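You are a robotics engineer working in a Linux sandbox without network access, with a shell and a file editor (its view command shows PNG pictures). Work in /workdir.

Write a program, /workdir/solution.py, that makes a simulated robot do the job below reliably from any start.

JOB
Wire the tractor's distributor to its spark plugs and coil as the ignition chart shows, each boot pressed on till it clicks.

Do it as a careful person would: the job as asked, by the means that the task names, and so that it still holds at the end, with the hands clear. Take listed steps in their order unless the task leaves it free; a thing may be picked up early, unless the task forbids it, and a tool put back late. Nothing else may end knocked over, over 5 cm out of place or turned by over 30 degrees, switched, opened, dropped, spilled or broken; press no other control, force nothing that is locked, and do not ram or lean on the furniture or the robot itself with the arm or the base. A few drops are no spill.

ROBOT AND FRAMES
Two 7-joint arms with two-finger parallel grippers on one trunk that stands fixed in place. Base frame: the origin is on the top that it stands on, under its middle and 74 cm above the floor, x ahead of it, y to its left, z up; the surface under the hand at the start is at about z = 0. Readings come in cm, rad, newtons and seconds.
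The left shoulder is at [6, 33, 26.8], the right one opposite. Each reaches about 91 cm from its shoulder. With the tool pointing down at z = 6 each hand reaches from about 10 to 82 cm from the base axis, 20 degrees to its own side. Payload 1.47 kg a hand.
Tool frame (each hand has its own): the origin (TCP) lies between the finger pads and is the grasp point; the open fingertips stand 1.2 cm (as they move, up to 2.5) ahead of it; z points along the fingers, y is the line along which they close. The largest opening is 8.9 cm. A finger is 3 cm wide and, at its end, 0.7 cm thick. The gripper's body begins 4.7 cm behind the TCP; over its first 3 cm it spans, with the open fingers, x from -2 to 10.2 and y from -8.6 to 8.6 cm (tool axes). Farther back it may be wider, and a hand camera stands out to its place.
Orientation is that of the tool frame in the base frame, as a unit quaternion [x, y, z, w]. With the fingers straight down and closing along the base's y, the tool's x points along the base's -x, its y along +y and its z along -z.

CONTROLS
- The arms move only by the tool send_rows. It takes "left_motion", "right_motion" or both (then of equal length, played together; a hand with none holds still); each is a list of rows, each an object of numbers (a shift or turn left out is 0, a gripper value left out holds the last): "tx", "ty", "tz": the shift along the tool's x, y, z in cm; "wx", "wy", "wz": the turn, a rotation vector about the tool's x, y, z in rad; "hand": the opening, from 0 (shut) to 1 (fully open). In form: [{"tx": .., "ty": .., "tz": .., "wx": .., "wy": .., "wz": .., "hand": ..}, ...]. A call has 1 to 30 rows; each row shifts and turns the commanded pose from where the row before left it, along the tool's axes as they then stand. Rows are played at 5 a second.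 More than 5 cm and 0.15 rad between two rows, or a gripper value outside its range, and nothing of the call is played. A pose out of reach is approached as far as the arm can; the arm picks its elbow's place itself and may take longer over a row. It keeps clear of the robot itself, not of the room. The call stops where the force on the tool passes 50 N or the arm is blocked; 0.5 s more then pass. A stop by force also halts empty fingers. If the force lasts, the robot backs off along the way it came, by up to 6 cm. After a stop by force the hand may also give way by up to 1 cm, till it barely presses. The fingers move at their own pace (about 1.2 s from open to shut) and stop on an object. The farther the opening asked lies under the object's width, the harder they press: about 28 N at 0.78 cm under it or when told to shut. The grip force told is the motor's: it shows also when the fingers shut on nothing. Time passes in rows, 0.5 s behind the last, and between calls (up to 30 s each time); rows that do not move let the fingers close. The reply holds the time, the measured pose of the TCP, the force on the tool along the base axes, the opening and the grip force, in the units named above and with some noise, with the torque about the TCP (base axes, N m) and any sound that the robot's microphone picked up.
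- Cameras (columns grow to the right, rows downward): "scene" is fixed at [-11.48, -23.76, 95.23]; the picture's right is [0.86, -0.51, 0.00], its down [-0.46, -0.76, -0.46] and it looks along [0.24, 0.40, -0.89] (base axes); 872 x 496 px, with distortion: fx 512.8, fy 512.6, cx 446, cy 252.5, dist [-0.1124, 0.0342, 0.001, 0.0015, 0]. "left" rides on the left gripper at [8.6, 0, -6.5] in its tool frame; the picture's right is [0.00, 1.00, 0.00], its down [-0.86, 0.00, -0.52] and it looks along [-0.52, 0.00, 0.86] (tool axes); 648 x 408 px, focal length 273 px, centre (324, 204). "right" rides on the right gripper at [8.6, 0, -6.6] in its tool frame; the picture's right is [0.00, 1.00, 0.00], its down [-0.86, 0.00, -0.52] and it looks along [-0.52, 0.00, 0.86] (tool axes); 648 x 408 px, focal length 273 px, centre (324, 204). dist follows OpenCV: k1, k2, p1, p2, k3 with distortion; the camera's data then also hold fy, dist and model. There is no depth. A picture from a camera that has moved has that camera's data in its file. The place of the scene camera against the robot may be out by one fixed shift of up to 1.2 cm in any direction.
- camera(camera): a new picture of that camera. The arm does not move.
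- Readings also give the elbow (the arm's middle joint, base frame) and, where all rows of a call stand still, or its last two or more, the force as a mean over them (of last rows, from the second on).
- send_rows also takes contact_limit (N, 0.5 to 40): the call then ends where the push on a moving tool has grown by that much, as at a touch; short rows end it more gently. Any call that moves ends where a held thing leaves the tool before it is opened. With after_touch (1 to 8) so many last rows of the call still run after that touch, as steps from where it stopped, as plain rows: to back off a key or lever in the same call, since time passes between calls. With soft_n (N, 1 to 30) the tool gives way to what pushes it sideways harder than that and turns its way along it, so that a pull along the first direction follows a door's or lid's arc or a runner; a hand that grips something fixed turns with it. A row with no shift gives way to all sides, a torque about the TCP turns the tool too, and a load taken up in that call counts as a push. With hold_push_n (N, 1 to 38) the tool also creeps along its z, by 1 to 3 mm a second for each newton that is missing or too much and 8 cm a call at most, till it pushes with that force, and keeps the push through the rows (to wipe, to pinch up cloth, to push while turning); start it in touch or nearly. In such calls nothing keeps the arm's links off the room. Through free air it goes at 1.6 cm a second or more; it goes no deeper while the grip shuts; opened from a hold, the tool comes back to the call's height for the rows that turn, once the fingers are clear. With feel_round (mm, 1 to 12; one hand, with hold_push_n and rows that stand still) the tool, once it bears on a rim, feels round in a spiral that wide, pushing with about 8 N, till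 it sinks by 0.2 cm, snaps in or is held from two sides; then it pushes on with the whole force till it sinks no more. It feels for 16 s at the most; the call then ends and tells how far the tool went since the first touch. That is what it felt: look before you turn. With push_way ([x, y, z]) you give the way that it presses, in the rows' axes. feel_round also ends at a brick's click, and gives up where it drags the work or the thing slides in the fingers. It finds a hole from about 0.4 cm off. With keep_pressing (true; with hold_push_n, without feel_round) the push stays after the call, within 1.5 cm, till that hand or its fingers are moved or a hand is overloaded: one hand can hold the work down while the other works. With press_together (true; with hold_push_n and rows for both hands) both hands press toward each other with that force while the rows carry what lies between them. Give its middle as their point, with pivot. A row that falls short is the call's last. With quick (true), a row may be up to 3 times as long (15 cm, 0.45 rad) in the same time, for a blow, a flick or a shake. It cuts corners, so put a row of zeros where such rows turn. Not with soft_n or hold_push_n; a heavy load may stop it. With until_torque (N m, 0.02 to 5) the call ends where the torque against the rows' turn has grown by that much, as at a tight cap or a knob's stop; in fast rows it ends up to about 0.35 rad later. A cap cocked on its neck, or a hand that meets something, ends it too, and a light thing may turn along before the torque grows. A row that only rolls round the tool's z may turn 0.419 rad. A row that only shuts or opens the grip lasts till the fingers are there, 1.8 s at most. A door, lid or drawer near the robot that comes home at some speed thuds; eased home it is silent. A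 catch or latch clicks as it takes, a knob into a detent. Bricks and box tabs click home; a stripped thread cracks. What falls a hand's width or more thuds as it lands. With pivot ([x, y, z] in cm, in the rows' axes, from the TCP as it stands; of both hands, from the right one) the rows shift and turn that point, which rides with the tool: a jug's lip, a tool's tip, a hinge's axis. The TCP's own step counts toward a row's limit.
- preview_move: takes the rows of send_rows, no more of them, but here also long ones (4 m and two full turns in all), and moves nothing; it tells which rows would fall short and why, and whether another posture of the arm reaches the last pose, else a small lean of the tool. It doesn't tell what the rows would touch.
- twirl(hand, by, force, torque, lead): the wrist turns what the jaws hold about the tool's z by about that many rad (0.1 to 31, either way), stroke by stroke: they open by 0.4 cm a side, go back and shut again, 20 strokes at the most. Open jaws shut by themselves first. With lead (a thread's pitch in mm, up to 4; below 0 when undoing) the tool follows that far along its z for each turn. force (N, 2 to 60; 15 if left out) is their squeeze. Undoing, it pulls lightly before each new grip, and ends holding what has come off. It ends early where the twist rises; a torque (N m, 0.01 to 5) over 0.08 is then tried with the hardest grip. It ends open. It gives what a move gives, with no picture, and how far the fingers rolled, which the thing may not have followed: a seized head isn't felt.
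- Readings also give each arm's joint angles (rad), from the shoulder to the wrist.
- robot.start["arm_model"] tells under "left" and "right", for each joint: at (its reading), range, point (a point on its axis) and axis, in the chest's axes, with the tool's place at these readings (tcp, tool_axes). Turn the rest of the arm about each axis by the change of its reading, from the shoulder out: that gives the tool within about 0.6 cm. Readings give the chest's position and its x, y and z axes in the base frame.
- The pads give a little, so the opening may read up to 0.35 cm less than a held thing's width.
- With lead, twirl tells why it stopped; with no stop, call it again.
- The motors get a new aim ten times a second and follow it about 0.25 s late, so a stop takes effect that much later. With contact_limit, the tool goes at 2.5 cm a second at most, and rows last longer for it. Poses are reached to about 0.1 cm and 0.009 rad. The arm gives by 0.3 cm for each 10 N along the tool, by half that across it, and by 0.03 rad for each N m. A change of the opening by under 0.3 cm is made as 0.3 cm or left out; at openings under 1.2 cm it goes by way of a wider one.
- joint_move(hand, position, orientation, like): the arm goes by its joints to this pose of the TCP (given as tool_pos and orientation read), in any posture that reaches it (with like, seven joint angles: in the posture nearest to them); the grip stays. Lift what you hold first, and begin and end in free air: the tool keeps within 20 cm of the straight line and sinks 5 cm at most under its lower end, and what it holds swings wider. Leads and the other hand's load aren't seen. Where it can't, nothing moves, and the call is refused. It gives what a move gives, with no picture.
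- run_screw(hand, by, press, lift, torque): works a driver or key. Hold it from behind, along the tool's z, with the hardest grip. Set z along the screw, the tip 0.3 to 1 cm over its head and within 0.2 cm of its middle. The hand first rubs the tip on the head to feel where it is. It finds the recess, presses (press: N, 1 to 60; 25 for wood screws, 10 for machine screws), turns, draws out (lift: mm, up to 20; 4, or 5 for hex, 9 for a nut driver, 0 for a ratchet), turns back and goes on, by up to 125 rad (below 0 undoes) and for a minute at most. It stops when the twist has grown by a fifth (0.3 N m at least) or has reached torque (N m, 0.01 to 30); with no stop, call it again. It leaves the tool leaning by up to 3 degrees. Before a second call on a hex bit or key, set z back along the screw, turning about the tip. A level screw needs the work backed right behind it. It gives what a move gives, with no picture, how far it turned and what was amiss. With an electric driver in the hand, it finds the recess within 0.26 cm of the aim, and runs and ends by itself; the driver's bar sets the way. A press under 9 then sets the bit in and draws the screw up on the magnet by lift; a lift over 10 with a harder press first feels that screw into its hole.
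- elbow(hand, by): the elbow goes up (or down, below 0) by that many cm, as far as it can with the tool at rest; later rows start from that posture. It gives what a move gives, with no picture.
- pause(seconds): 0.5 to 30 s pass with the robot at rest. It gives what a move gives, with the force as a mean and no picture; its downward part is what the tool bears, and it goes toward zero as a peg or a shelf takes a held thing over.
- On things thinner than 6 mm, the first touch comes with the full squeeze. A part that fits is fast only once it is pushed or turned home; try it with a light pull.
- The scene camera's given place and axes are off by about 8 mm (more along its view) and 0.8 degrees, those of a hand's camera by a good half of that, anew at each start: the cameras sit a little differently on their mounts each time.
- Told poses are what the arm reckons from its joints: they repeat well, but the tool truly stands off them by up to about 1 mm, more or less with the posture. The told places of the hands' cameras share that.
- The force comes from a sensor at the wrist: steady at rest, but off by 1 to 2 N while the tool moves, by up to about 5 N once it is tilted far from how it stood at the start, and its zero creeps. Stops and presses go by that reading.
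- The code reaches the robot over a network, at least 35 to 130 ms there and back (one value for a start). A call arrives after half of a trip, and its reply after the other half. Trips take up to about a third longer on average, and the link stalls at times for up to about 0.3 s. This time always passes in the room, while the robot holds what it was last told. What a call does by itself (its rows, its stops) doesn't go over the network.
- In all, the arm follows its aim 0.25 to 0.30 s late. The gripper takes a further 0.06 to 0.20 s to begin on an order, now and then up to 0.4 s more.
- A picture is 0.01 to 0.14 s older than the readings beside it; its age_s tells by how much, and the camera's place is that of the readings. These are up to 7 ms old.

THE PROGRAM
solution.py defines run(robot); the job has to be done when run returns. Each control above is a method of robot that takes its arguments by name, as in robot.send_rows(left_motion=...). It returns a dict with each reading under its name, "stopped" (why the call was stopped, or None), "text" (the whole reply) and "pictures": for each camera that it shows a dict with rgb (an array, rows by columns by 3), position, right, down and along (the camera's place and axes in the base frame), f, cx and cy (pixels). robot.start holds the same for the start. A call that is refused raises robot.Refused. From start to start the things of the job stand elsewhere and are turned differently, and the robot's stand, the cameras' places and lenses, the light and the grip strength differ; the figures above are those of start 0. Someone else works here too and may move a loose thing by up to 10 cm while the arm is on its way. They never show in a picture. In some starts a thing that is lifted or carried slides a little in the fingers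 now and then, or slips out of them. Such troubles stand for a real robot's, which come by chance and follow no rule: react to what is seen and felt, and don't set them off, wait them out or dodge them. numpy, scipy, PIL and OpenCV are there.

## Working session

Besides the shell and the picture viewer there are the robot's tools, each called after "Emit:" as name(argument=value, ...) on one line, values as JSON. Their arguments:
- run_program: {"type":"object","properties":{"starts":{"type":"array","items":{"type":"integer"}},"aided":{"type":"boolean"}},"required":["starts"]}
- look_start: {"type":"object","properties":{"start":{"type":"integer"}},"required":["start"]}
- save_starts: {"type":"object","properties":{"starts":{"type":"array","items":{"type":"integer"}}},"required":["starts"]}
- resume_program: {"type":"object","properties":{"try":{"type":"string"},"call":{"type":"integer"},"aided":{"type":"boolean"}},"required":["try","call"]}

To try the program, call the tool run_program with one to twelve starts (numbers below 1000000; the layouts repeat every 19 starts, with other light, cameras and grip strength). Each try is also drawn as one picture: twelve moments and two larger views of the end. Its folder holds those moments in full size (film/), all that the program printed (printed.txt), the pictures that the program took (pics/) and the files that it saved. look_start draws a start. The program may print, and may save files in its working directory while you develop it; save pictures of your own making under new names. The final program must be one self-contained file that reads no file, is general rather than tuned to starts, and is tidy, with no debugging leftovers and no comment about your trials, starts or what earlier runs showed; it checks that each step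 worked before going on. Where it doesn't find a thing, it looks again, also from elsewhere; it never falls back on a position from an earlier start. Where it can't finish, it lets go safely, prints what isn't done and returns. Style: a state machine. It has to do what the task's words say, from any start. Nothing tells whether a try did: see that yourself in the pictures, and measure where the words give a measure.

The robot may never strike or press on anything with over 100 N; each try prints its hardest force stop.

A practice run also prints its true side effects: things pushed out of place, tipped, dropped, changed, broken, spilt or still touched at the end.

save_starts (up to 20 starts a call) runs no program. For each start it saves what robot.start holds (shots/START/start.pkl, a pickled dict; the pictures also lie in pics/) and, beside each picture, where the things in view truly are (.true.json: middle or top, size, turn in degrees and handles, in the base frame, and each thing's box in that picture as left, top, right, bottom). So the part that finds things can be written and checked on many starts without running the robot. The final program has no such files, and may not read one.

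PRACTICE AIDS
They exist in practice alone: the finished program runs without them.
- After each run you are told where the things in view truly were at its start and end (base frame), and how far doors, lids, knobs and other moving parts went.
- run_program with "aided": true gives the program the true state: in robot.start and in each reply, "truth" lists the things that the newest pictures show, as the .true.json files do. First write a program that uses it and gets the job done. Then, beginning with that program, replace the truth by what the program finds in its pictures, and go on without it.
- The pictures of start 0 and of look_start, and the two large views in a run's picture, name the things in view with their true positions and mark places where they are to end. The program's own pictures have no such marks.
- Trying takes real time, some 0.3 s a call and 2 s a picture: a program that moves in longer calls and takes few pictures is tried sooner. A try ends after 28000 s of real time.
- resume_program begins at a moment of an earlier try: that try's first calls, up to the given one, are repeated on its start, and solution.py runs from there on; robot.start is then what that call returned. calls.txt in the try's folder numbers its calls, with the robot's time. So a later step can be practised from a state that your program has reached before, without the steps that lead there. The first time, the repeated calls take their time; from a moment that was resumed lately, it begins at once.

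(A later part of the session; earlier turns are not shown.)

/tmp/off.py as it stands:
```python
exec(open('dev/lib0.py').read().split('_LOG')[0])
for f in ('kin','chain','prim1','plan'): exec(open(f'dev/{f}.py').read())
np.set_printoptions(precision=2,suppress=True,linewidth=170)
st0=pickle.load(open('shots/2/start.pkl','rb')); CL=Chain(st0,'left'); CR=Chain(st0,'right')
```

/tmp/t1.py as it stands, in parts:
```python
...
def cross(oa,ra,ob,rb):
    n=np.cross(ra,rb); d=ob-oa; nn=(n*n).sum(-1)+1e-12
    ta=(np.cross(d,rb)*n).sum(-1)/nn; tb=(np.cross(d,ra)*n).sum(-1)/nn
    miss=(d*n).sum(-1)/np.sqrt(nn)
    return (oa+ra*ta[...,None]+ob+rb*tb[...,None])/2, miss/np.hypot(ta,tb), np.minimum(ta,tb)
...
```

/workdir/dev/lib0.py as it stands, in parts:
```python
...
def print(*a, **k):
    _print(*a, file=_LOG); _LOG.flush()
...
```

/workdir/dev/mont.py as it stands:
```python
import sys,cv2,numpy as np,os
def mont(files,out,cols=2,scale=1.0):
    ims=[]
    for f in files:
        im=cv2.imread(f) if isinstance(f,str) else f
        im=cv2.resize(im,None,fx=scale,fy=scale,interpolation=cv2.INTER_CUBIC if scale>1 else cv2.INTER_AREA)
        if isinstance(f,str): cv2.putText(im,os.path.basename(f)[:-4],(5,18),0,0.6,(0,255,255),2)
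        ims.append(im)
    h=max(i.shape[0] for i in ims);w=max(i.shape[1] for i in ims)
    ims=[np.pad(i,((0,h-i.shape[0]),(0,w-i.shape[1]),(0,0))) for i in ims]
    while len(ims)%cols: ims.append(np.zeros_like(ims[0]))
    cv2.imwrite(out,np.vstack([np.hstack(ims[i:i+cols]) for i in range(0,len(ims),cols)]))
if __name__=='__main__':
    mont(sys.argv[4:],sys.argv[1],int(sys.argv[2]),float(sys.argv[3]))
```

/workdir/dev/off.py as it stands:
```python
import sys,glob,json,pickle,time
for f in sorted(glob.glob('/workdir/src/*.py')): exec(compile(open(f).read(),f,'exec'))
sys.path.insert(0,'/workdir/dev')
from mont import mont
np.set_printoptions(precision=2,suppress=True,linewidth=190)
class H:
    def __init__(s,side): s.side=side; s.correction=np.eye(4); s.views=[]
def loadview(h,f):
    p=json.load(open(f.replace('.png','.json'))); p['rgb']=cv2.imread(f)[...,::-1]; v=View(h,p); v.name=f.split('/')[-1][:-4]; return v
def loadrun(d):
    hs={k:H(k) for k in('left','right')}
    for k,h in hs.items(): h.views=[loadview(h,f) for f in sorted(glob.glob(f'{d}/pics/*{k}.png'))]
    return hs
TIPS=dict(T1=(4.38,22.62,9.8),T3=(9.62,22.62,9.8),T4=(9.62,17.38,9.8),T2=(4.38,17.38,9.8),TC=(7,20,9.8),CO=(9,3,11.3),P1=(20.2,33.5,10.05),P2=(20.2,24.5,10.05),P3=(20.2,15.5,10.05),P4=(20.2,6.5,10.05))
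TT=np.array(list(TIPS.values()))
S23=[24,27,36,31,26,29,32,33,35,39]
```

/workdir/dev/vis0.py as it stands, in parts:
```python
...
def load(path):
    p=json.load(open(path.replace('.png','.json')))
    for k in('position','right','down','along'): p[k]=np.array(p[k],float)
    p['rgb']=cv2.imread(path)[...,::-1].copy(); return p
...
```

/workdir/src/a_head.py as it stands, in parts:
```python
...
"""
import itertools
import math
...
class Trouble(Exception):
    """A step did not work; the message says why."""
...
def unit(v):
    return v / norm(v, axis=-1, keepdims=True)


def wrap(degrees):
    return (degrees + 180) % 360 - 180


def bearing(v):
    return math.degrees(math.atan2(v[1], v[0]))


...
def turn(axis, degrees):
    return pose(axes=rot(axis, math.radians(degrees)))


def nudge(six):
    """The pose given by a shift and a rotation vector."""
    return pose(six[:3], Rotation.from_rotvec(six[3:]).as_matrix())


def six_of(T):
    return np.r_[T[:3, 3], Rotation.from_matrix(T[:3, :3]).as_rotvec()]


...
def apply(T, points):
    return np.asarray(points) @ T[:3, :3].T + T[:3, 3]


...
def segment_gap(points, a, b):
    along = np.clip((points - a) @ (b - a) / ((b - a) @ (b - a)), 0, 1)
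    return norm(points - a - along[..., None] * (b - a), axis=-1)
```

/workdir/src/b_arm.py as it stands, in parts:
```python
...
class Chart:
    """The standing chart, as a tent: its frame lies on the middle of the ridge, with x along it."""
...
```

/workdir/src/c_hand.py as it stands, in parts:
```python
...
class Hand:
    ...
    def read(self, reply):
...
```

View /workdir/v/a.png

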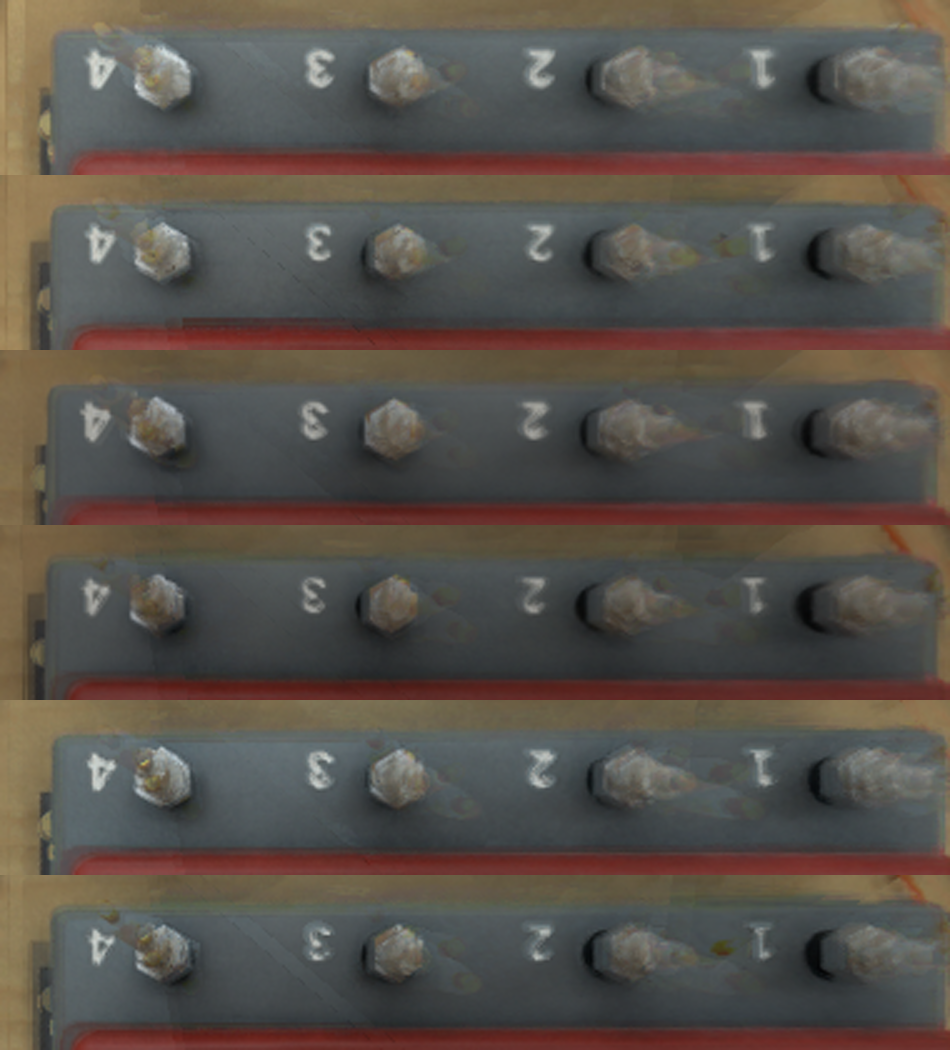

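```bash
cd /workdir/src
sed -i 's/^import itertools$/import functools\nimport itertools/' a_head.py
cat > d_view.py <<'E'
# ---------------------------------------------------------------- pictures

class View:
    """A picture from a hand's camera. Its pose follows the latest calibration of that camera."""

    def __init__(self, hand, picture):
        self.hand, self.rgb, self.f = hand, np.asarray(picture['rgb'], np.float32), picture['f']
        self.centre = np.array([picture['cx'], picture['cy']])
        axes = np.stack([picture['right'], picture['down'], picture['along']], 1)
        self.told = pose(picture['position'], Rotation.from_matrix(axes).as_matrix())
        self.value = self.rgb.max(2)
        self.black = 0.45 * np.percentile(self.value, 60)

    @property
    def pose(self):
        return self.told @ self.hand.correction

    @property
    def place(self):
        return self.pose[:3, 3]

    def project(self, points):
        camera = self.pose
        local = (np.asarray(points) - camera[:3, 3]) @ camera[:3, :3]
        return self.centre + self.f * local[..., :2] / np.maximum(local[..., 2:], 0.1)

    def sights(self, pixels):
        """Directions to the pixels, in the camera's own axes."""
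        flat = (np.reshape(pixels, (-1, 2)) - self.centre) / self.f
        return unit(np.c_[flat, np.ones(len(flat))])

    def rays(self, pixels):
        return self.sights(pixels) @ self.pose[:3, :3].T

    def at_height(self, pixel, z):
        ray = self.rays(pixel)[0]
        return self.place + ray * (z - self.place[2]) / min(ray[2], -0.01)

    def colours(self, points):
        """The colours seen at a grid of places; black outside the picture."""
        return cv2.remap(self.rgb, np.float32(self.project(points)), None, cv2.INTER_LINEAR)

    @functools.cached_property
    def features(self):
        grey = cv2.cvtColor(np.uint8(self.rgb), cv2.COLOR_RGB2GRAY)
        sift = cv2.SIFT_create(1500, contrastThreshold=0.02, enable_precise_upscale=True)
        keys, looks = sift.detectAndCompute(grey, None)
        return np.array([key.pt for key in keys]).reshape(-1, 2), looks

    @functools.cached_property
    def brass(self):
        """The middles of small brass-coloured spots."""
        red, green, blue = cv2.split(cv2.GaussianBlur(self.rgb, (0, 0), 0.6))
        yellow = np.maximum(green - blue - 0.5 * np.abs(red - 1.3 * green), 0)
        purity = np.maximum(green - blue, 0) / (green + blue + 30)
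        smooth, strength = cv2.GaussianBlur(yellow, (0, 0), 1), np.sqrt(yellow * purity)
        rise = cv2.morphologyEx(smooth, cv2.MORPH_TOPHAT, cv2.getStructuringElement(cv2.MORPH_ELLIPSE, (17, 17)))
        peaks = (smooth == cv2.dilate(smooth, np.ones((7, 7)))) & (rise > 10) & (purity > 0.2)
        spots = []
        for v, u in np.argwhere(peaks[10:-10, 10:-10]):
            patch = strength[v:v + 21, u:u + 21]
            patch = patch / cv2.GaussianBlur(patch, (0, 0), 0.8)[8:13, 8:13].max()
            labels = ndimage.label(patch > 0.62)[0]
            spot = labels == labels[10, 10]
            if labels[10, 10] and spot.sum() == spot[1:-1, 1:-1].sum():
                dv, du = ndimage.center_of_mass(np.clip(4 * patch - 2, 0, 1) * ndimage.binary_dilation(spot))
                spots.append((u + du, v + dv))
        return np.array(spots).reshape(-1, 2)


def crossing(a, ray_a, b, ray_b):
    """Where pairs of rays from a and b come closest, the angle they miss by, and the nearer one's length."""
    normal = np.cross(ray_a, ray_b)
    size = (normal ** 2).sum(-1) + 1e-12
    reach_a = (np.cross(b - a, ray_b) * normal).sum(-1) / size
    reach_b = (np.cross(b - a, ray_a) * normal).sum(-1) / size
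    miss = ((b - a) * normal).sum(-1) / np.sqrt(size) / (np.hypot(reach_a, reach_b) + 1e-9)
    points = (a + ray_a * reach_a[..., None] + b + ray_b * reach_b[..., None]) / 2
    return points, miss, np.minimum(reach_a, reach_b)


@functools.lru_cache(maxsize=None)
def matches(a, b):
    """Pixels of the same features in two views, without those that ride with the camera."""
    (pixels_a, looks_a), (pixels_b, looks_b) = a.features, b.features
    pairs = []
    if min(len(pixels_a), len(pixels_b)) > 1:
        pairs = [(m.queryIdx, m.trainIdx) for m, n in cv2.BFMatcher().knnMatch(looks_a, looks_b, k=2)
                 if m.distance < 0.75 * n.distance and norm(pixels_a[m.queryIdx] - pixels_b[m.trainIdx]) > 3]
    i, j = np.array(pairs, int).reshape(-1, 2).T
    return pixels_a[i], pixels_b[j]


def calibrate(hand):
    """Finds how the camera truly sits on the gripper: so that the rays to matched features meet."""
    ends = [[], []]
    for pair in itertools.combinations(hand.views, 2):
        for end, view, pixels in zip(ends, pair, matches(*pair)):
            end += [(view.told, sight) for sight in view.sights(pixels)]
    if len(ends[0]) < 100:
        raise Trouble(f'too few features for the {hand.side} camera')
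    ends = [[np.array(column) for column in zip(*end)] for end in ends]

    def meet(six, use=slice(None)):
        rays = []
        for told, sights in ends:
            cameras = told[use] @ nudge(six)
            rays += [cameras[:, :3, 3], np.einsum('nij,nj->ni', cameras[:, :3, :3], sights[use])]
        return crossing(*rays)

    six, f, spread = np.zeros(6), hand.views[0].f, np.repeat([2, 0.04], 3)
    for gate in (12, 4, 1.5):
        points, miss, reach = meet(six)
        good = (np.abs(miss) * f < gate) & (reach > 8) & (reach < 70) & (points[:, 2] > -3)
        six = least_squares(lambda x: np.r_[meet(x, good)[1] * f, x / spread], six, loss='soft_l1',
                            f_scale=gate / 5, x_scale=spread).x
    if good.sum() < 100:
        raise Trouble(f'the pictures of the {hand.side} camera do not agree')
    hand.correction = nudge(six)


E
cat > e_find.py <<'E'
# ---------------------------------------------------------------- finding the chart and the terminals

FIRING_ORDER = (1, 3, 4, 2)     # on the chart: clockwise from above, beginning at the tower with the white ring
RING_RADIUS, RING_DEPTH, DIGIT_DEPTH = 1.05, 2.55, 3.85     # depths count down from a terminal's tip


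def find_chart(views):
    """Fits a leaning plane to the features above the bench and follows its paper to both ends."""
    cloud = []
    for a, b in itertools.combinations(views, 2):
        ray_a, ray_b = (view.rays(pixels) for view, pixels in zip((a, b), matches(a, b)))
        points, miss, reach = crossing(a.place, ray_a, b.place, ray_b)
        sure = (np.abs(miss) * a.f < 1) & (reach > 8) & (reach < 80) & ((ray_a * ray_b).sum(1) < 0.99)
        cloud += [p for p in points[sure] if 3 < p[2] < 40]
    cloud = np.array(cloud).reshape(-1, 3)
    if len(cloud) < 50:
        raise Trouble('the chart is not found')
    trios = cloud[np.random.default_rng(0).integers(len(cloud), size=(3000, 3))]
    normals = unit(np.cross(trios[:, 1] - trios[:, 0], trios[:, 2] - trios[:, 0]) + 1e-9)
    lying_on = np.abs(cloud @ normals.T - (normals * trios[:, 0]).sum(1)) < 0.4
    face = cloud[lying_on[:, (lying_on.sum(0) * (np.abs(np.abs(normals[:, 2]) - 0.45) < 0.3)).argmax()]]
    if len(face) < 50:
        raise Trouble('the chart is not found')
    middle = face.mean(0)
    normal = np.linalg.svd(face - middle, full_matrices=False)[2][2]
    normal *= np.sign(normal[2])
    along = unit(np.cross([0, 0, 1], normal))
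    upward = np.cross(normal, along)

    def paper_run(steps, grid):
        """The unbroken run of steps round 0 whose rows of the grid look like the paper at the features."""
        seen = np.array([view.colours(grid) for view in views if (view.place - middle) @ normal > 5])
        lit = seen.max(-1) > 60
        tint = seen / (seen.sum(-1, keepdims=True) + 1)
        pale = lit & (np.ptp(tint, axis=-1) < 0.09)
        share = ndimage.uniform_filter1d(pale.sum((0, 2)) / (lit.sum((0, 2)) + 1), 3)
        runs = ndimage.label(share > 0.25)[0]
        return steps[runs == runs[np.abs(steps).argmin()]][[0, -1]]

    steps = np.arange(-45, 45, 0.5)
    slant = (np.arange(2, 20) - middle[2]) / upward[2]
    low, high = paper_run(steps, middle + steps[:, None, None] * along + slant[:, None] * upward)
    top = np.percentile(face[:, 2], 99) + 2
    ridge = middle + along * (low + high) / 2 + upward * (top - middle[2]) / upward[2]
    return Chart(pose(ridge) @ turn('z', bearing(along)), (high - low) / 2 + 0.5, math.acos(normal[2]))


def find_tips(views):
    """Places at which brass spots from several views meet, the best supported first."""
    views = [view for view in views if len(view.brass)]
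    guesses = [np.zeros((0, 3))]
    for a, b in itertools.combinations(views, 2):
        ray_a, ray_b = a.rays(a.brass)[:, None], b.rays(b.brass)[None]
        points, miss, reach = crossing(a.place, ray_a, b.place, ray_b)
        wide = (ray_a * ray_b).sum(-1) < 0.98
        guesses.append(points[wide & (np.abs(miss) * a.f < 1.2) & (reach > 8) & (reach < 55) & (points[..., 2] > 4)])
    guesses = np.concatenate(guesses)
    misses = [norm(view.project(guesses)[:, None] - view.brass, axis=2) for view in views]
    tips = []
    while len(guesses):
        votes = sum(np.clip(1.5 - miss.min(1) / 2, 0, 1) for miss in misses)
        best = votes.argmax()
        if votes[best] < 2.7:
            break
        weights, pulls = np.zeros((3, 3)), np.zeros(3)
        for view, miss in zip(views, misses):
            spot = miss[best].argmin()
            if miss[best, spot] < 3:
                ray = view.rays(view.brass[spot])[0]
                weight = (np.eye(3) - np.outer(ray, ray)) / norm(guesses[best] - view.place) ** 2
                weights, pulls = weights + weight, pulls + weight @ view.place
                miss[:, spot] = np.inf
        tip = np.linalg.solve(weights, pulls)
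        if all(norm(tip - other) > 1 for other in tips):
            tips.append(tip)
    return tips


def group_tips(tips):
    """Sorts the tips into the cap's centre, its four towers (clockwise), the row of plugs and the coil's."""
    def level_with(tip, among):
        return [p for p in among if p is not tip and abs(p[2] - tip[2]) < 0.6]

    for centre in tips:
        towers = sorted(level_with(centre, tips), key=lambda p: norm(p - centre))[:4]
        spokes = [p - centre for p in towers]
        if len(towers) == 4 and norm(sum(spokes)) < 1.2 and np.ptp(norm(spokes, axis=1)) < 0.7:
            break
    else:
        raise Trouble('the distributor is not found')
    towers.sort(key=lambda p: -bearing(p - centre))
    others = [p for p in tips if norm(p - centre) > norm(spokes[-1]) + 1]
    for first, last in itertools.combinations(others, 2):
        thirds = np.linspace(first, last, 4)
        plugs = [min(others, key=lambda p: norm(p - spot)) for spot in thirds]
        if norm(last - first) > 9 and abs(last[2] - first[2]) < 0.8 and norm(plugs - thirds, axis=1).max() < 0.6:
            break
    else:
        raise Trouble('the spark plugs are not found')
    others = [p for p in others if segment_gap(p, first, last) > 3]
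    for coil in others:
        beside = [p for p in others if p is not coil and norm(p[:2] - coil[:2]) < 3]
        if beside and all(p[2] < coil[2] - 0.5 for p in beside):
            return centre, towers, plugs, coil
    raise Trouble('the coil is not found')


def ringed_tower(towers, views):
    """Which tower has the white ring round its foot."""
    def whiteness(tip, view):
        round_it = np.radians(bearing(view.place - tip) + np.linspace(-60, 60, 13))
        spokes = np.stack([np.cos(round_it), np.sin(round_it), 0 * round_it], 1)
        band = tip - [0, 0, RING_DEPTH] + (RING_RADIUS + np.linspace(-0.15, 0.15, 5))[:, None, None] * spokes
        return np.median(view.colours(band)[..., 1:].min(-1).max(0))

    seen = np.array([[whiteness(tip, view) for tip in towers] for view in views])
    seen = seen[(seen > 20).all(1)]
    if len(seen) >= 3:
        scores = np.median(seen / np.median(seen, axis=1, keepdims=True), axis=0)
        if scores.max() > 1.25 * np.sort(scores)[-2]:
            return scores.argmax()
    raise Trouble('the white ring is not made out')


def numbered_plugs(plugs, views):
    """The plugs in the order of the digits beside them."""
    along = unit((plugs[-1] - plugs[0]) * [1, 1, 0])
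    across, pitch = np.cross(along, [0, 0, 1]), norm(plugs[1] - plugs[0])
    steps = np.arange(-pitch / 2, pitch / 2, 0.1)
    grid = steps[None, :, None] * along + steps[:, None, None] * across - [0, 0, DIGIT_DEPTH]
    patches = [[view.colours(tip + grid).min(-1) for view in views if norm(view.place - tip) < 36] for tip in plugs]

    def likeness(digit, quarters, tip_patches):
        ink = cv2.putText(np.zeros((110, 100), np.uint8), str(digit), (20, 85), cv2.FONT_HERSHEY_SIMPLEX, 3, 255, 12)
        glyph = np.rot90(cv2.GaussianBlur(cv2.resize(np.float32(ink), (20, 22), interpolation=cv2.INTER_AREA), (0, 0), 0.7), quarters)
        fits = [cv2.matchTemplate(patch, glyph.copy(), cv2.TM_CCOEFF_NORMED).max() for patch in tip_patches]
        return np.mean(np.sort(fits + [0, 0])[-2:])

    forward, backward = (max(sum(likeness(d, quarters, p) for d, p in zip(digits, patches)) for quarters in range(4))
                         for digits in ((1, 2, 3, 4), (4, 3, 2, 1)))
    if abs(forward - backward) < 0.2:
        raise Trouble('the numbers of the plugs are not made out')
    return plugs if forward > backward else plugs[::-1]


E
cat > /tmp/t5.py <<'E'
exec(open('/workdir/dev/off.py').read())
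import inspect
src=open('/workdir/src/e_find.py').read()
exec(src.replace("    if abs(forward - backward)","    print('   digits %.2f %.2f'%(forward,backward))\n    if abs(forward - backward)").replace("        if scores.max() >","        print('   ring',scores,len(seen))\n        if scores.max() >"))
for s in S23:
    hs=loadrun(f'/workdir/runs/023_start{s}'); al={k:h.views for k,h in hs.items()}; t=time.time()
    for h in hs.values(): h.views=al[h.side][1:9]; calibrate(h)
    V=hs['left'].views+hs['right'].views
    ch=find_chart(V); tr=[t for t in pickle.load(open(f'/workdir/runs/023_start{s}/truth.pkl','rb')) if 'chart' in t['name']][0]
    Tt=pose(tr['centre'])@turn('z',tr['yaw'])
    print(s,'chart',apply(inv(Tt),ch.frame[:3,3]),'%.1f'%ch.half_width,'yaw err %.1f'%wrap(bearing(ch.frame[:,0])-tr['yaw']))
    for k in (0,1):
        tips=find_tips(V)
        try:
            c,tw,pl,co=group_tips(tips)
            if k: i=ringed_tower(tw,V); tw=tw[i:]+tw[:i]; pl=numbered_plugs(pl,V); e=np.array(tw+[c,co]+pl)-TT; print('   err',e.mean(0),np.abs(e-e.mean(0)).max(0))
        except Trouble as x: print('   ',x)
        print('   n',len(tips),'extra',[p.round(1).tolist() for p in tips if norm(TT-p,axis=1).min()>0.6],'%.1fs'%(time.time()-t))
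        for h in hs.values(): h.views=al[h.side][1:]; calibrate(h)
        V=hs['left'].views+hs['right'].views
E
python3 /tmp/t5.py
```

```text
24 chart [ 9.9   5.74 14.25] 12.2 yaw err 0.2
    the distributor is not found
   n 11 extra [[9.0, 1.2, 9.1], [8.9, 5.0, 9.1], [3.9, 22.9, 9.5]] 2.1s
   ring [1.8  0.91 0.84 1.06] 20
   digits 3.05 3.52
   err [-0.08  0.11 -0.04] [0.08 0.08 0.14]
   n 12 extra [[9.0, 1.2, 9.1], [8.9, 5.0, 9.1]] 3.9s
27 chart [10.17  2.71  9.17] 12.0 yaw err -0.8
    the spark plugs are not found
   n 11 extra [[8.9, 1.1, 8.9], [9.0, 5.0, 9.3]] 1.9s
   ring [1.87 0.88 0.85 1.08] 19
   digits 2.96 3.52
   err [-0.12 -0.02 -0.01] [0.06 0.03 0.09]
   n 12 extra [[9.0, 1.1, 9.2], [8.9, 4.9, 9.1]] 3.3s
36 chart [10.15  5.68 14.43] 12.8 yaw err -0.8
    the distributor is not found
   n 10 extra [[9.1, 1.2, 9.1], [9.1, 5.0, 9.3]] 1.5s
   ring [2.21 0.9  0.87 1.08] 19
   digits 2.93 3.47
   err [0.07 0.07 0.01] [0.05 0.04 0.08]
   n 12 extra [[9.2, 1.2, 9.2], [9.1, 5.0, 9.2]] 2.7s
31 chart [ 0.61  6.07 14.23] 22.5 yaw err -0.1
    the distributor is not found
   n 10 extra [[9.2, 1.0, 9.2], [9.2, 4.9, 9.2]] 1.9s
   ring [2.01 0.87 0.85 1.09] 20
   digits 3.03 3.53
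   err [ 0.1  -0.05 -0.01] [0.05 0.03 0.1 ]
   n 12 extra [[9.1, 4.8, 9.1], [9.2, 1.0, 9.2]] 3.7s
26 chart [ 9.35  5.65 14.08] 12.2 yaw err -0.4
    the distributor is not found
   n 9 extra [[9.0, 1.0, 9.3], [8.9, 4.9, 9.1]] 1.9s
   ring [2.15 0.93 0.93 1.03] 19
   digits 2.92 3.43
   err [-0.07 -0.01 -0.07] [0.06 0.05 0.09]
   n 12 extra [[9.0, 4.9, 9.1], [9.0, 1.1, 9.2]] 3.4s
29 chart [ 9.89  5.73 14.13] 12.0 yaw err 0.0
    the distributor is not found
   n 11 extra [[9.0, 4.9, 9.1], [9.0, 1.0, 9.2]] 1.9s
   ring [2.12 0.86 0.84 1.1 ] 20
   digits 3.02 3.51
   err [-0.03 -0.08 -0.08] [0.06 0.04 0.07]
   n 12 extra [[9.0, 4.8, 9.0], [9.0, 1.0, 9.1]] 3.5s
32 chart [ 9.54  5.83 13.98] 12.5 yaw err 0.2
    the spark plugs are not found
   n 10 extra [[9.0, 4.9, 9.1], [8.9, 1.1, 9.1]] 2.4s
   ring [2.02 0.88 0.86 1.08] 20
   digits 3.01 3.50
   err [-0.1  -0.05 -0.03] [0.04 0.04 0.09]
   n 12 extra [[8.9, 4.9, 9.1], [9.0, 1.1, 9.2]] 4.0s
33 chart [ 9.73  5.38 13.4 ] 12.0 yaw err -0.4
    the distributor is not found
   n 9 extra [[9.0, 4.9, 9.2], [9.0, 1.1, 9.1]] 2.1s
   ring [1.97 0.88 0.87 1.07] 20
   digits 2.98 3.50
   err [-0.07  0.01 -0.09] [0.07 0.05 0.07]
   n 12 extra [[9.0, 4.9, 9.1], [9.0, 1.1, 9.1]] 3.6s
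35 chart [10.51  2.67  9.29] 12.8 yaw err -1.2
    the distributor is not found
   n 9 extra [[9.0, 5.0, 9.3], [9.0, 1.1, 9.2]] 2.3s
   ring [2.14 0.91 0.87 1.07] 20
   digits 3.00 3.49
   err [-0.04  0.03 -0.01] [0.03 0.04 0.07]
   n 12 extra [[9.0, 5.0, 9.1], [9.0, 1.1, 9.2]] 4.1s
39 chart [ 9.82  5.92 14.24] 12.8 yaw err -0.8
    the spark plugs are not found
   n 11 extra [[9.0, 1.2, 9.0], [9.0, 5.0, 9.1]] 1.7s
   ring [2.4  0.91 0.87 1.07] 20
   digits 2.94 3.49
   err [-0.08  0.11 -0.09] [0.06 0.08 0.07]
   n 12 extra [[9.0, 1.1, 9.1], [9.0, 5.0, 9.1]] 3.1s
```

```bash
cd /workdir/src
python3 - <<'E'
s=open('e_find.py').read()
a=s.index("    def paper_run(steps, grid):"); b=s.index("def find_tips")
s=s[:a]+'''    steps, heights = np.arange(-45, 45, 0.5), np.arange(1, 40, 0.5)
    grid = middle + steps[:, None, None] * along + ((heights - middle[2]) / upward[2])[:, None] * upward
    seen = np.array([view.colours(grid) for view in views if (view.place - middle) @ normal > 5])
    lit = seen.max(-1) > 70
    pale = lit & (np.ptp(seen, axis=-1) < 0.09 * seen.sum(-1))
    paper = ndimage.binary_closing(pale.sum(0) > 0.7 * lit.sum(0) + 0.4, np.ones((3, 3)))
    paper = ndimage.label(ndimage.binary_opening(ndimage.binary_fill_holes(paper), np.ones((4, 4))))[0]
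    paper = paper == np.bincount(paper.ravel(), paper.ravel() > 0).argmax()
    low, high = steps[paper.sum(1) > 0.25 * paper.sum(1).max()][[0, -1]]
    top = max(heights[paper.sum(0) > 0.25 * paper.sum(0).max()][-1], np.percentile(face[:, 2], 95)) + 1
    ridge = middle + along * (low + high) / 2 + upward * (top - middle[2]) / upward[2]
    return Chart(pose(ridge) @ turn('z', bearing(along)), (high - low) / 2 + 1, math.acos(normal[2]))


'''+s[b:]
s=s.replace("    upward = np.cross(normal, along)\n\n","    upward = np.cross(normal, along)\n")
open('e_find.py','w').write(s)
E
cat > f_boot.py <<'E'
# ---------------------------------------------------------------- finding the boots and leads

def circles(axis, height, sections):
    """Points on circles round the x or z axis of a boot; each section is a place on that axis and a radius."""
    t = np.linspace(0, 2 * np.pi, 24, endpoint=False)
    points = np.concatenate([np.c_[r * np.cos(t), r * np.sin(t), np.full(24, at)] for at, r in sections])
    return (points if axis == 'z' else points[:, ::-1]) + [0, 0, height]


BOOT_PARTS = (circles('z', 0, [(0, 0.88), (3.45, 0.9), (3.7, 0.7)]), circles('x', 2.9, [(0.5, 0.58), (1.9, 0.45)]))
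BOOT_MIDDLE, BOOT_OUTLET = np.array([0, 0, 1.9]), np.array([1.9, 0, 2.9])


@dataclass(eq=False)
class Lead:
    colour: str
    boots: list


def cable_masks(rgb):
    red, green, blue = np.moveaxis(rgb, -1, 0)
    return {'orange': (red > 80) & (green < 0.63 * red) & (blue < 0.7 * green),
            'blue': (blue > 60) & (blue > 1.35 * green) & (blue > 1.3 * red)}


def outline(view, boot):
    """Points of the boot (in its own frame) along its outline in the view, and the outline's normals there."""
    flats = [np.float32(view.project(apply(boot, part))) for part in BOOT_PARTS]
    hulls = [cv2.convexHull(flat, returnPoints=False)[:, 0] for flat in flats]
    points, normals = [], []
    for k, (part, flat, hull) in enumerate(zip(BOOT_PARTS, flats, hulls)):
        loop = np.append(hull, hull[0])
        sides = np.diff(flat[loop], axis=0)
        run = np.r_[0, np.cumsum(norm(sides, axis=1))]
        at = np.linspace(0, run[-1], 40 if k else 80, endpoint=False)
        spots = np.stack([np.interp(at, run, column) for column in part[loop].T], 1)
        other = flats[1 - k][hulls[1 - k]]
        free = [cv2.pointPolygonTest(other, tuple(p), True) < -0.7 for p in view.project(apply(boot, spots))]
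        points.append(spots[free])
        normals.append(unit(sides[np.minimum(np.searchsorted(run, at, 'right') - 1, len(sides) - 1)][free, ::-1] * [1, -1] + 1e-9))
    return np.concatenate(points), np.concatenate(normals)


def edges(view, boot, reach, usable=None):
    """Looks across the outline, up to reach cm, for the step from black to lighter.

    Gives the outline's points and normals where there is one, the pixels of the steps, and the share found."""
    points, normals = outline(view, boot)
    if usable is not None:
        keep = usable(apply(boot, points))
        points, normals = points[keep], normals[keep]
    if not len(points):
        return points, normals, normals, 0.0
    pixels = view.project(apply(boot, points))
    span = max(2, round(reach * view.f / norm(boot[:3, 3] - view.place)))
    steps = np.arange(-span - 2, span + 2.1, 0.5)
    lines = np.float32(pixels[:, None] + steps[:, None] * normals[:, None])
    profile = cv2.remap(view.value, lines, None, cv2.INTER_LINEAR)
    inner, outer, slope = profile[:, :-8], profile[:, 8:], profile[:, 6:-2] - profile[:, 2:-6]
    fitting = (inner > 0) & (inner < view.black) & (outer > 1.5 * inner + 10)
    best = (slope * fitting * (1 - 0.4 * np.abs(steps[4:-4]) / span)).argmax(1)
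    found = fitting[np.arange(len(best)), best]
    weight = np.maximum(slope, 0) ** 2 * (np.abs(np.arange(slope.shape[1]) - best[:, None]) <= 3) + 1e-9
    pixels = pixels + normals * (weight @ steps[4:-4] / weight.sum(1))[:, None]
    return points[found], normals[found], pixels[found], found.mean()


def fit_boot(views, guess, doubt=None, usable=None, reaches=(0.8, 0.5, 0.3, 0.2)):
    """Moves the boot from guess till its outline lies on the edges in the views.

    doubt gives a new pose's distances from what is expected, in standard deviations.
    Returns the pose and the share of the outline that lies on an edge in each view."""
    boot = guess
    for reach in reaches:
        found = [edges(view, boot, reach, usable) for view in views]

        def misses(T):
            return [((view.project(apply(T, points)) - pixels) * normals).sum(1)
                    for view, (points, normals, pixels, _) in zip(views, found)]

        def residuals(T):
            near = six_of(inv(boot) @ T) / [1, 1, 1, 0.5, 0.5, 0.5]
            return np.concatenate(misses(T)), np.r_[near, doubt(T) if doubt else []]

        fitted = boot
        for _ in range(3):
            edge, prior = residuals(fitted)
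            weight = np.r_[0.7 / np.hypot(1, edge / (5 * reach)) ** 2, np.ones(len(prior))]
            now = np.r_[edge, prior]
            slopes = np.stack([np.concatenate(residuals(fitted @ nudge(d))) - now for d in np.eye(6) * 1e-3], 1) * 1e3
            fitted = fitted @ nudge(-np.linalg.lstsq(slopes * weight[:, None], now * weight, rcond=None)[0])
        boot = fitted
    shares = [share * (np.abs(miss) < 1).mean() if len(miss) else 0 for miss, (*_, share) in zip(misses(boot), found)]
    return boot, np.array(shares)


def cable_share(views, boot, colour):
    """In what share of the views the cable shows where it should leave the boot."""
    root = apply(boot, BOOT_OUTLET + np.linspace(0.1, 0.9, 5)[:, None] * [1, 0, 0])
    return np.mean([cable_masks(view.colours(root[None]))[colour].any() for view in views])


def find_boot(views, guesses, colour):
    """The best of the fits from the guesses, or None if no two views bear it out."""
    def rated(boot, shares):
        return np.sort(shares)[-3:].mean() + 0.3 * cable_share(views, boot, colour), np.sort(shares)[-2], boot

    rough = [rated(*fit_boot(views, guess, reaches=(1, 0.5, 0.3))) for guess in guesses]
    _, second, boot = rated(*fit_boot(views, max(rough, key=lambda fit: fit[0])[2], reaches=(0.3, 0.2, 0.2)))
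    return boot if second > 0.55 and cable_share(views, boot, colour) > 0.3 else None


def standing(middle):
    """Guesses for an upright boot whose outlet may point anywhere."""
    return [pose(middle) @ turn('z', yaw) @ pose(-BOOT_MIDDLE) for yaw in range(0, 360, 45)]


def cable_ends(view):
    """For each stretch of cable in the view: its colour and the pixels of the boot-sized black blobs it touches."""
    _, blobs, stats, middles = cv2.connectedComponentsWithStats(np.uint8(view.value < view.black))
    sized = [3 < stat[cv2.CC_STAT_AREA] * (norm(view.at_height(pixel, 3) - view.place) / view.f) ** 2 < 14
             for stat, pixel in zip(stats, middles)]
    for colour, mask in cable_masks(view.rgb).items():
        count, stretches, sizes, _ = cv2.connectedComponentsWithStats(cv2.dilate(np.uint8(mask), np.ones((3, 3))))
        for k in range(1, count):
            if sizes[k, cv2.CC_STAT_AREA] > 40:
                touched = np.unique(blobs[cv2.dilate(np.uint8(stretches == k), np.ones((3, 3))) > 0])
                yield colour, [middles[i] for i in touched if i and sized[i]]


def find_leads(views):
    """The leads that lie on the bench: pairs of boots that one stretch of cable joins."""
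    spots, joins = [], []
    for view in views:
        for colour, pixels in cable_ends(view):
            ends = []
            for place in (view.at_height(pixel, 2.8) for pixel in pixels):
                if norm(place - view.place) < 60:
                    known = [i for i, spot in enumerate(spots) if norm(spot[0][1] - place) < 2]
                    if not known:
                        known, spots = [len(spots)], spots + [[]]
                    spots[known[0]].append((view, place))
                    ends.append(known[0])
            if len(set(ends)) == 2:
                joins.append((colour, *sorted(set(ends))))
    leads, used = [], set()
    for colour, *ends in sorted(set(joins), key=lambda join: (-joins.count(join), join)):
        if used.isdisjoint(ends):
            boots = []
            for end in ends:
                middle = np.median([place for _, place in spots[end]], 0)
                nearest = sorted({view for view, _ in spots[end]}, key=lambda view: norm(view.place - middle))[:4]
                boots.append(find_boot(nearest, standing(middle), colour) if len(nearest) > 1 else None)
            if all(boot is not None for boot in boots):
                leads.append(Lead(colour, sorted(boots, key=lambda boot: boot[0, 3])))
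                used.update(ends)
    return leads


E
cat > /tmp/t6.py <<'E'
exec(open('/workdir/dev/off.py').read())
def desc(b): return '%s y%.0f t%.0f'%(b[:3,3].round(2).tolist(),bearing(b[:,0]),np.degrees(np.arccos(b[2,2])))
for s in S23:
    hs=loadrun(f'/workdir/runs/023_start{s}'); al={k:h.views for k,h in hs.items()}
    for h in hs.values(): h.views=al[h.side][1:9]; calibrate(h)
    V=hs['left'].views+hs['right'].views
    ch=find_chart(V); tr=[t for t in pickle.load(open(f'/workdir/runs/023_start{s}/truth.pkl','rb')) if 'chart' in t['name']][0]
    Tt=pose(tr['centre'])@turn('z',tr['yaw'])
    for h in hs.values(): h.views=al[h.side][1:]; calibrate(h)
    V=hs['left'].views+hs['right'].views
    t=time.time(); L=find_leads(V)
    print(s,'chart',apply(inv(Tt),ch.frame[:3,3]),'%.1f'%ch.half_width,'yaw err %.1f'%wrap(bearing(ch.frame[:,0])-tr['yaw']),'leads',len(L),'%.1fs'%(time.time()-t))
    if s in (24,27,39) or len(L)!=5:
        for l in L: print('    ',l.colour,[desc(b) for b in l.boots])
E
python3 /tmp/t6.py
```

```text
24 chart [-0.1   5.68 14.2 ] 21.8 yaw err 0.2 leads 3 2.3s
     orange ['[1.56, -9.88, 0.7] y-1 t3', '[33.39, -9.89, 0.67] y-179 t0']
     orange ['[1.48, 53.09, 1.01] y-1 t1', '[33.37, 53.04, 0.84] y180 t0']
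     orange ['[1.44, 59.06, 0.99] y-0 t1', '[33.38, 59.05, 0.84] y179 t1']
27 chart [-0.07  3.15  9.7 ] 21.8 yaw err -0.8 leads 5 2.2s
     orange ['[1.46, -10.02, 0.88] y-1 t2', '[33.45, -9.96, 0.84] y-180 t0']
     blue ['[1.45, -16.04, 0.81] y-0 t2', '[33.46, -15.98, 0.81] y-180 t0']
     orange ['[1.42, 52.96, 0.87] y1 t1', '[33.44, 52.99, 0.89] y180 t1']
     orange ['[1.41, 46.96, 0.89] y-0 t1', '[33.44, 46.99, 0.89] y180 t0']
     orange ['[1.45, 58.96, 0.93] y1 t1', '[33.43, 58.99, 0.9] y-180 t1']
36 chart [ 0.14  5.13 13.21] 21.8 yaw err -0.8 leads 5 2.6s
31 chart [-0.14  6.06 14.2 ] 21.8 yaw err -0.1 leads 5 1.9s
26 chart [ 0.1  5.2 13.2] 21.5 yaw err -0.4 leads 5 2.0s
29 chart [ 0.14  4.33 11.7 ] 21.8 yaw err 0.0 leads 5 2.1s
32 chart [ 0.04  5.63 13.7 ] 22.0 yaw err 0.2 leads 5 1.8s
33 chart [-0.02  4.76 12.2 ] 21.8 yaw err -0.4 leads 5 2.0s
35 chart [ 0.04  4.25 11.7 ] 21.8 yaw err -1.2 leads 5 1.8s
39 chart [-0.19  5.75 13.7 ] 21.8 yaw err -0.8 leads 5 2.4s
     blue ['[1.51, -16.0, 0.64] y1 t0', '[33.58, -15.91, 0.81] y-180 t1']
     orange ['[1.43, -10.03, 0.36] y1 t0', '[33.57, -9.89, 0.83] y179 t1']
     orange ['[1.49, 53.12, 0.84] y-2 t1', '[33.52, 53.14, 0.82] y-180 t0']
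     orange ['[1.51, 47.12, 0.9] y5 t1', '[33.51, 47.15, 0.81] y180 t1']
     orange ['[1.51, 59.11, 0.84] y-1 t1', '[33.51, 59.15, 0.82] y180 t1']
```

```bash
cd /workdir; cat > /tmp/t7.py <<'E'
exec(open('/workdir/dev/off.py').read())
cs=pickle.load(open('/tmp/cs.pkl','rb')); s=24
hs=loadrun(f'/workdir/runs/023_start{s}')
for h in hs.values(): h.correction=nudge(cs[s,h.side])
ims=[]
for v in hs['left'].views[1:]+hs['right'].views[1:]:
    r=[(c,[v.at_height(p,2.8)[:2].round(1).tolist() for p in px]) for c,px in cable_ends(v) if px]
    print(v.name,r)
    if v.name in('039_left','042_left','014_right','017_right'):
        im=np.uint8(v.rgb[...,::-1]).copy(); m=cable_masks(v.rgb); im[m['orange']]=(0,255,255); im[m['blue']]=(255,255,0); im[v.value<v.black]=(255,0,255); ims.append(im[:260,120:520])
mont(ims,'v/a.png',2,1.8)
E
python3 /tmp/t7.py
```

```text
039_left [('orange', [[33.2, 59.0], [1.4, 59.0]]), ('orange', [[33.2, 53.0], [1.5, 53.0]]), ('orange', [[1.5, 47.1], [33.2, 47.0]]), ('blue', [[19.5, -12.0]]), ('blue', [[19.5, -12.0]])]
042_left [('orange', [[14.0, 86.7]]), ('orange', [[33.1, 59.1], [1.2, 59.0]]), ('orange', [[33.2, 53.0], [1.2, 53.1]]), ('orange', [[33.2, 46.9], [1.3, 47.1]]), ('blue', [[39.0, -13.8]])]
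044_left [('orange', [[33.2, 59.1], [1.5, 59.1]]), ('orange', [[33.2, 53.1], [1.5, 53.1]]), ('orange', [[33.1, 47.1], [1.3, 47.1]]), ('blue', [[14.5, -10.2]])]
046_left [('orange', [[26.2, 27.5]]), ('orange', [[26.2, 27.5]]), ('orange', [[33.2, 47.0], [1.6, 46.9]]), ('orange', [[33.2, 53.0], [1.6, 52.9]]), ('orange', [[33.2, 59.0], [1.7, 58.8]]), ('blue', [[23.7, 195.1]])]
048_left [('orange', [[33.2, 47.0]]), ('orange', [[33.2, 53.1]]), ('orange', [[33.2, 59.0], [1.5, 59.1]])]
051_left []
053_left [('orange', [[33.1, -9.9], [1.2, -9.9]]), ('blue', [[33.1, -15.9], [1.2, -15.9]]), ('blue', [[37.4, 6.3]])]
055_left [('orange', [[29.9, -54.3]]), ('orange', [[33.0, -9.9], [1.2, -10.0]]), ('orange', [[0.3, 22.2]]), ('blue', [[36.7, 8.3]]), ('blue', [[33.0, -15.9], [1.2, -15.9]])]
058_left [('orange', [[5.1, 49.9], [1.5, 47.1]]), ('orange', [[4.5, -6.6], [5.1, -12.8], [1.5, -9.9]]), ('orange', [[5.1, 55.8], [5.1, 49.9]]), ('blue', [[16.0, -11.2], [5.1, -12.8]])]
060_left [('orange', [[4.7, -12.9]]), ('blue', [[19.8, -14.3], [4.7, -12.9], [2.1, -15.1]])]
062_left [('orange', [[-80.2, 6.1]]), ('orange', [[-57.7, 58.6]]), ('blue', [[-228.0, 127.3]])]
064_left [('orange', [[33.2, 18.3]]), ('orange', [[-77.9, 81.0]]), ('orange', [[-62.1, 56.1]]), ('orange', [[-88.8, 72.4]])]
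067_left [('orange', [[10.0, 18.5]])]
005_right [('orange', [[41.9, -53.2]]), ('orange', [[41.9, -53.2]])]
007_right [('orange', [[41.7, -59.2]]), ('orange', [[18.8, -50.6]]), ('orange', [[33.4, -10.3]]), ('orange', [[1.9, -10.3]]), ('blue', [[2.0, -16.5]]), ('blue', [[33.4, -16.3]])]
010_right [('orange', [[33.4, -10.0], [2.0, -10.3]]), ('orange', [[25.2, 6.7]]), ('blue', [[33.4, -16.0]])]
012_right [('orange', [[1.8, -10.1]]), ('orange', [[19.5, -52.1], [7.2, -49.0]]), ('orange', [[7.2, -49.0]]), ('orange', [[-96.7, -13.9]]), ('blue', [[1.7, -16.0]])]
014_right [('orange', [[1.6, -9.8], [33.5, -9.8]]), ('orange', [[16.8, -49.6]]), ('orange', [[16.8, -49.6]]), ('blue', [[1.7, -15.7], [33.4, -15.8]])]
017_right [('orange', [[1.9, -9.7], [33.4, -9.8]]), ('orange', [[16.4, -45.3]]), ('orange', [[16.4, -45.3]]), ('blue', [[2.0, -15.6], [33.4, -15.7]])]
019_right [('orange', [[33.4, -9.7], [2.0, -9.5]]), ('blue', [[33.4, -15.6], [2.1, -15.4]])]
021_right [('orange', [[1.9, 53.1]]), ('orange', [[1.9, 47.0]]), ('orange', [[33.4, -9.7], [2.1, -9.4]]), ('orange', [[1.8, 59.1]]), ('blue', [[2.2, -15.4]])]
024_right [('orange', [[1.9, 46.9]]), ('orange', [[2.2, -9.3]]), ('orange', [[1.8, 52.9]]), ('blue', [[2.3, -15.1]])]
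026_right [('orange', [[2.1, -9.6]])]
028_right [('orange', [[-72.2, -7.6]]), ('orange', [[-59.5, 59.9]]), ('orange', [[-79.6, 73.9]]), ('orange', [[-79.6, 73.9]]), ('blue', [[-254.1, 158.5]])]
031_right [('orange', [[-61.0, 54.9]])]
033_right []
```

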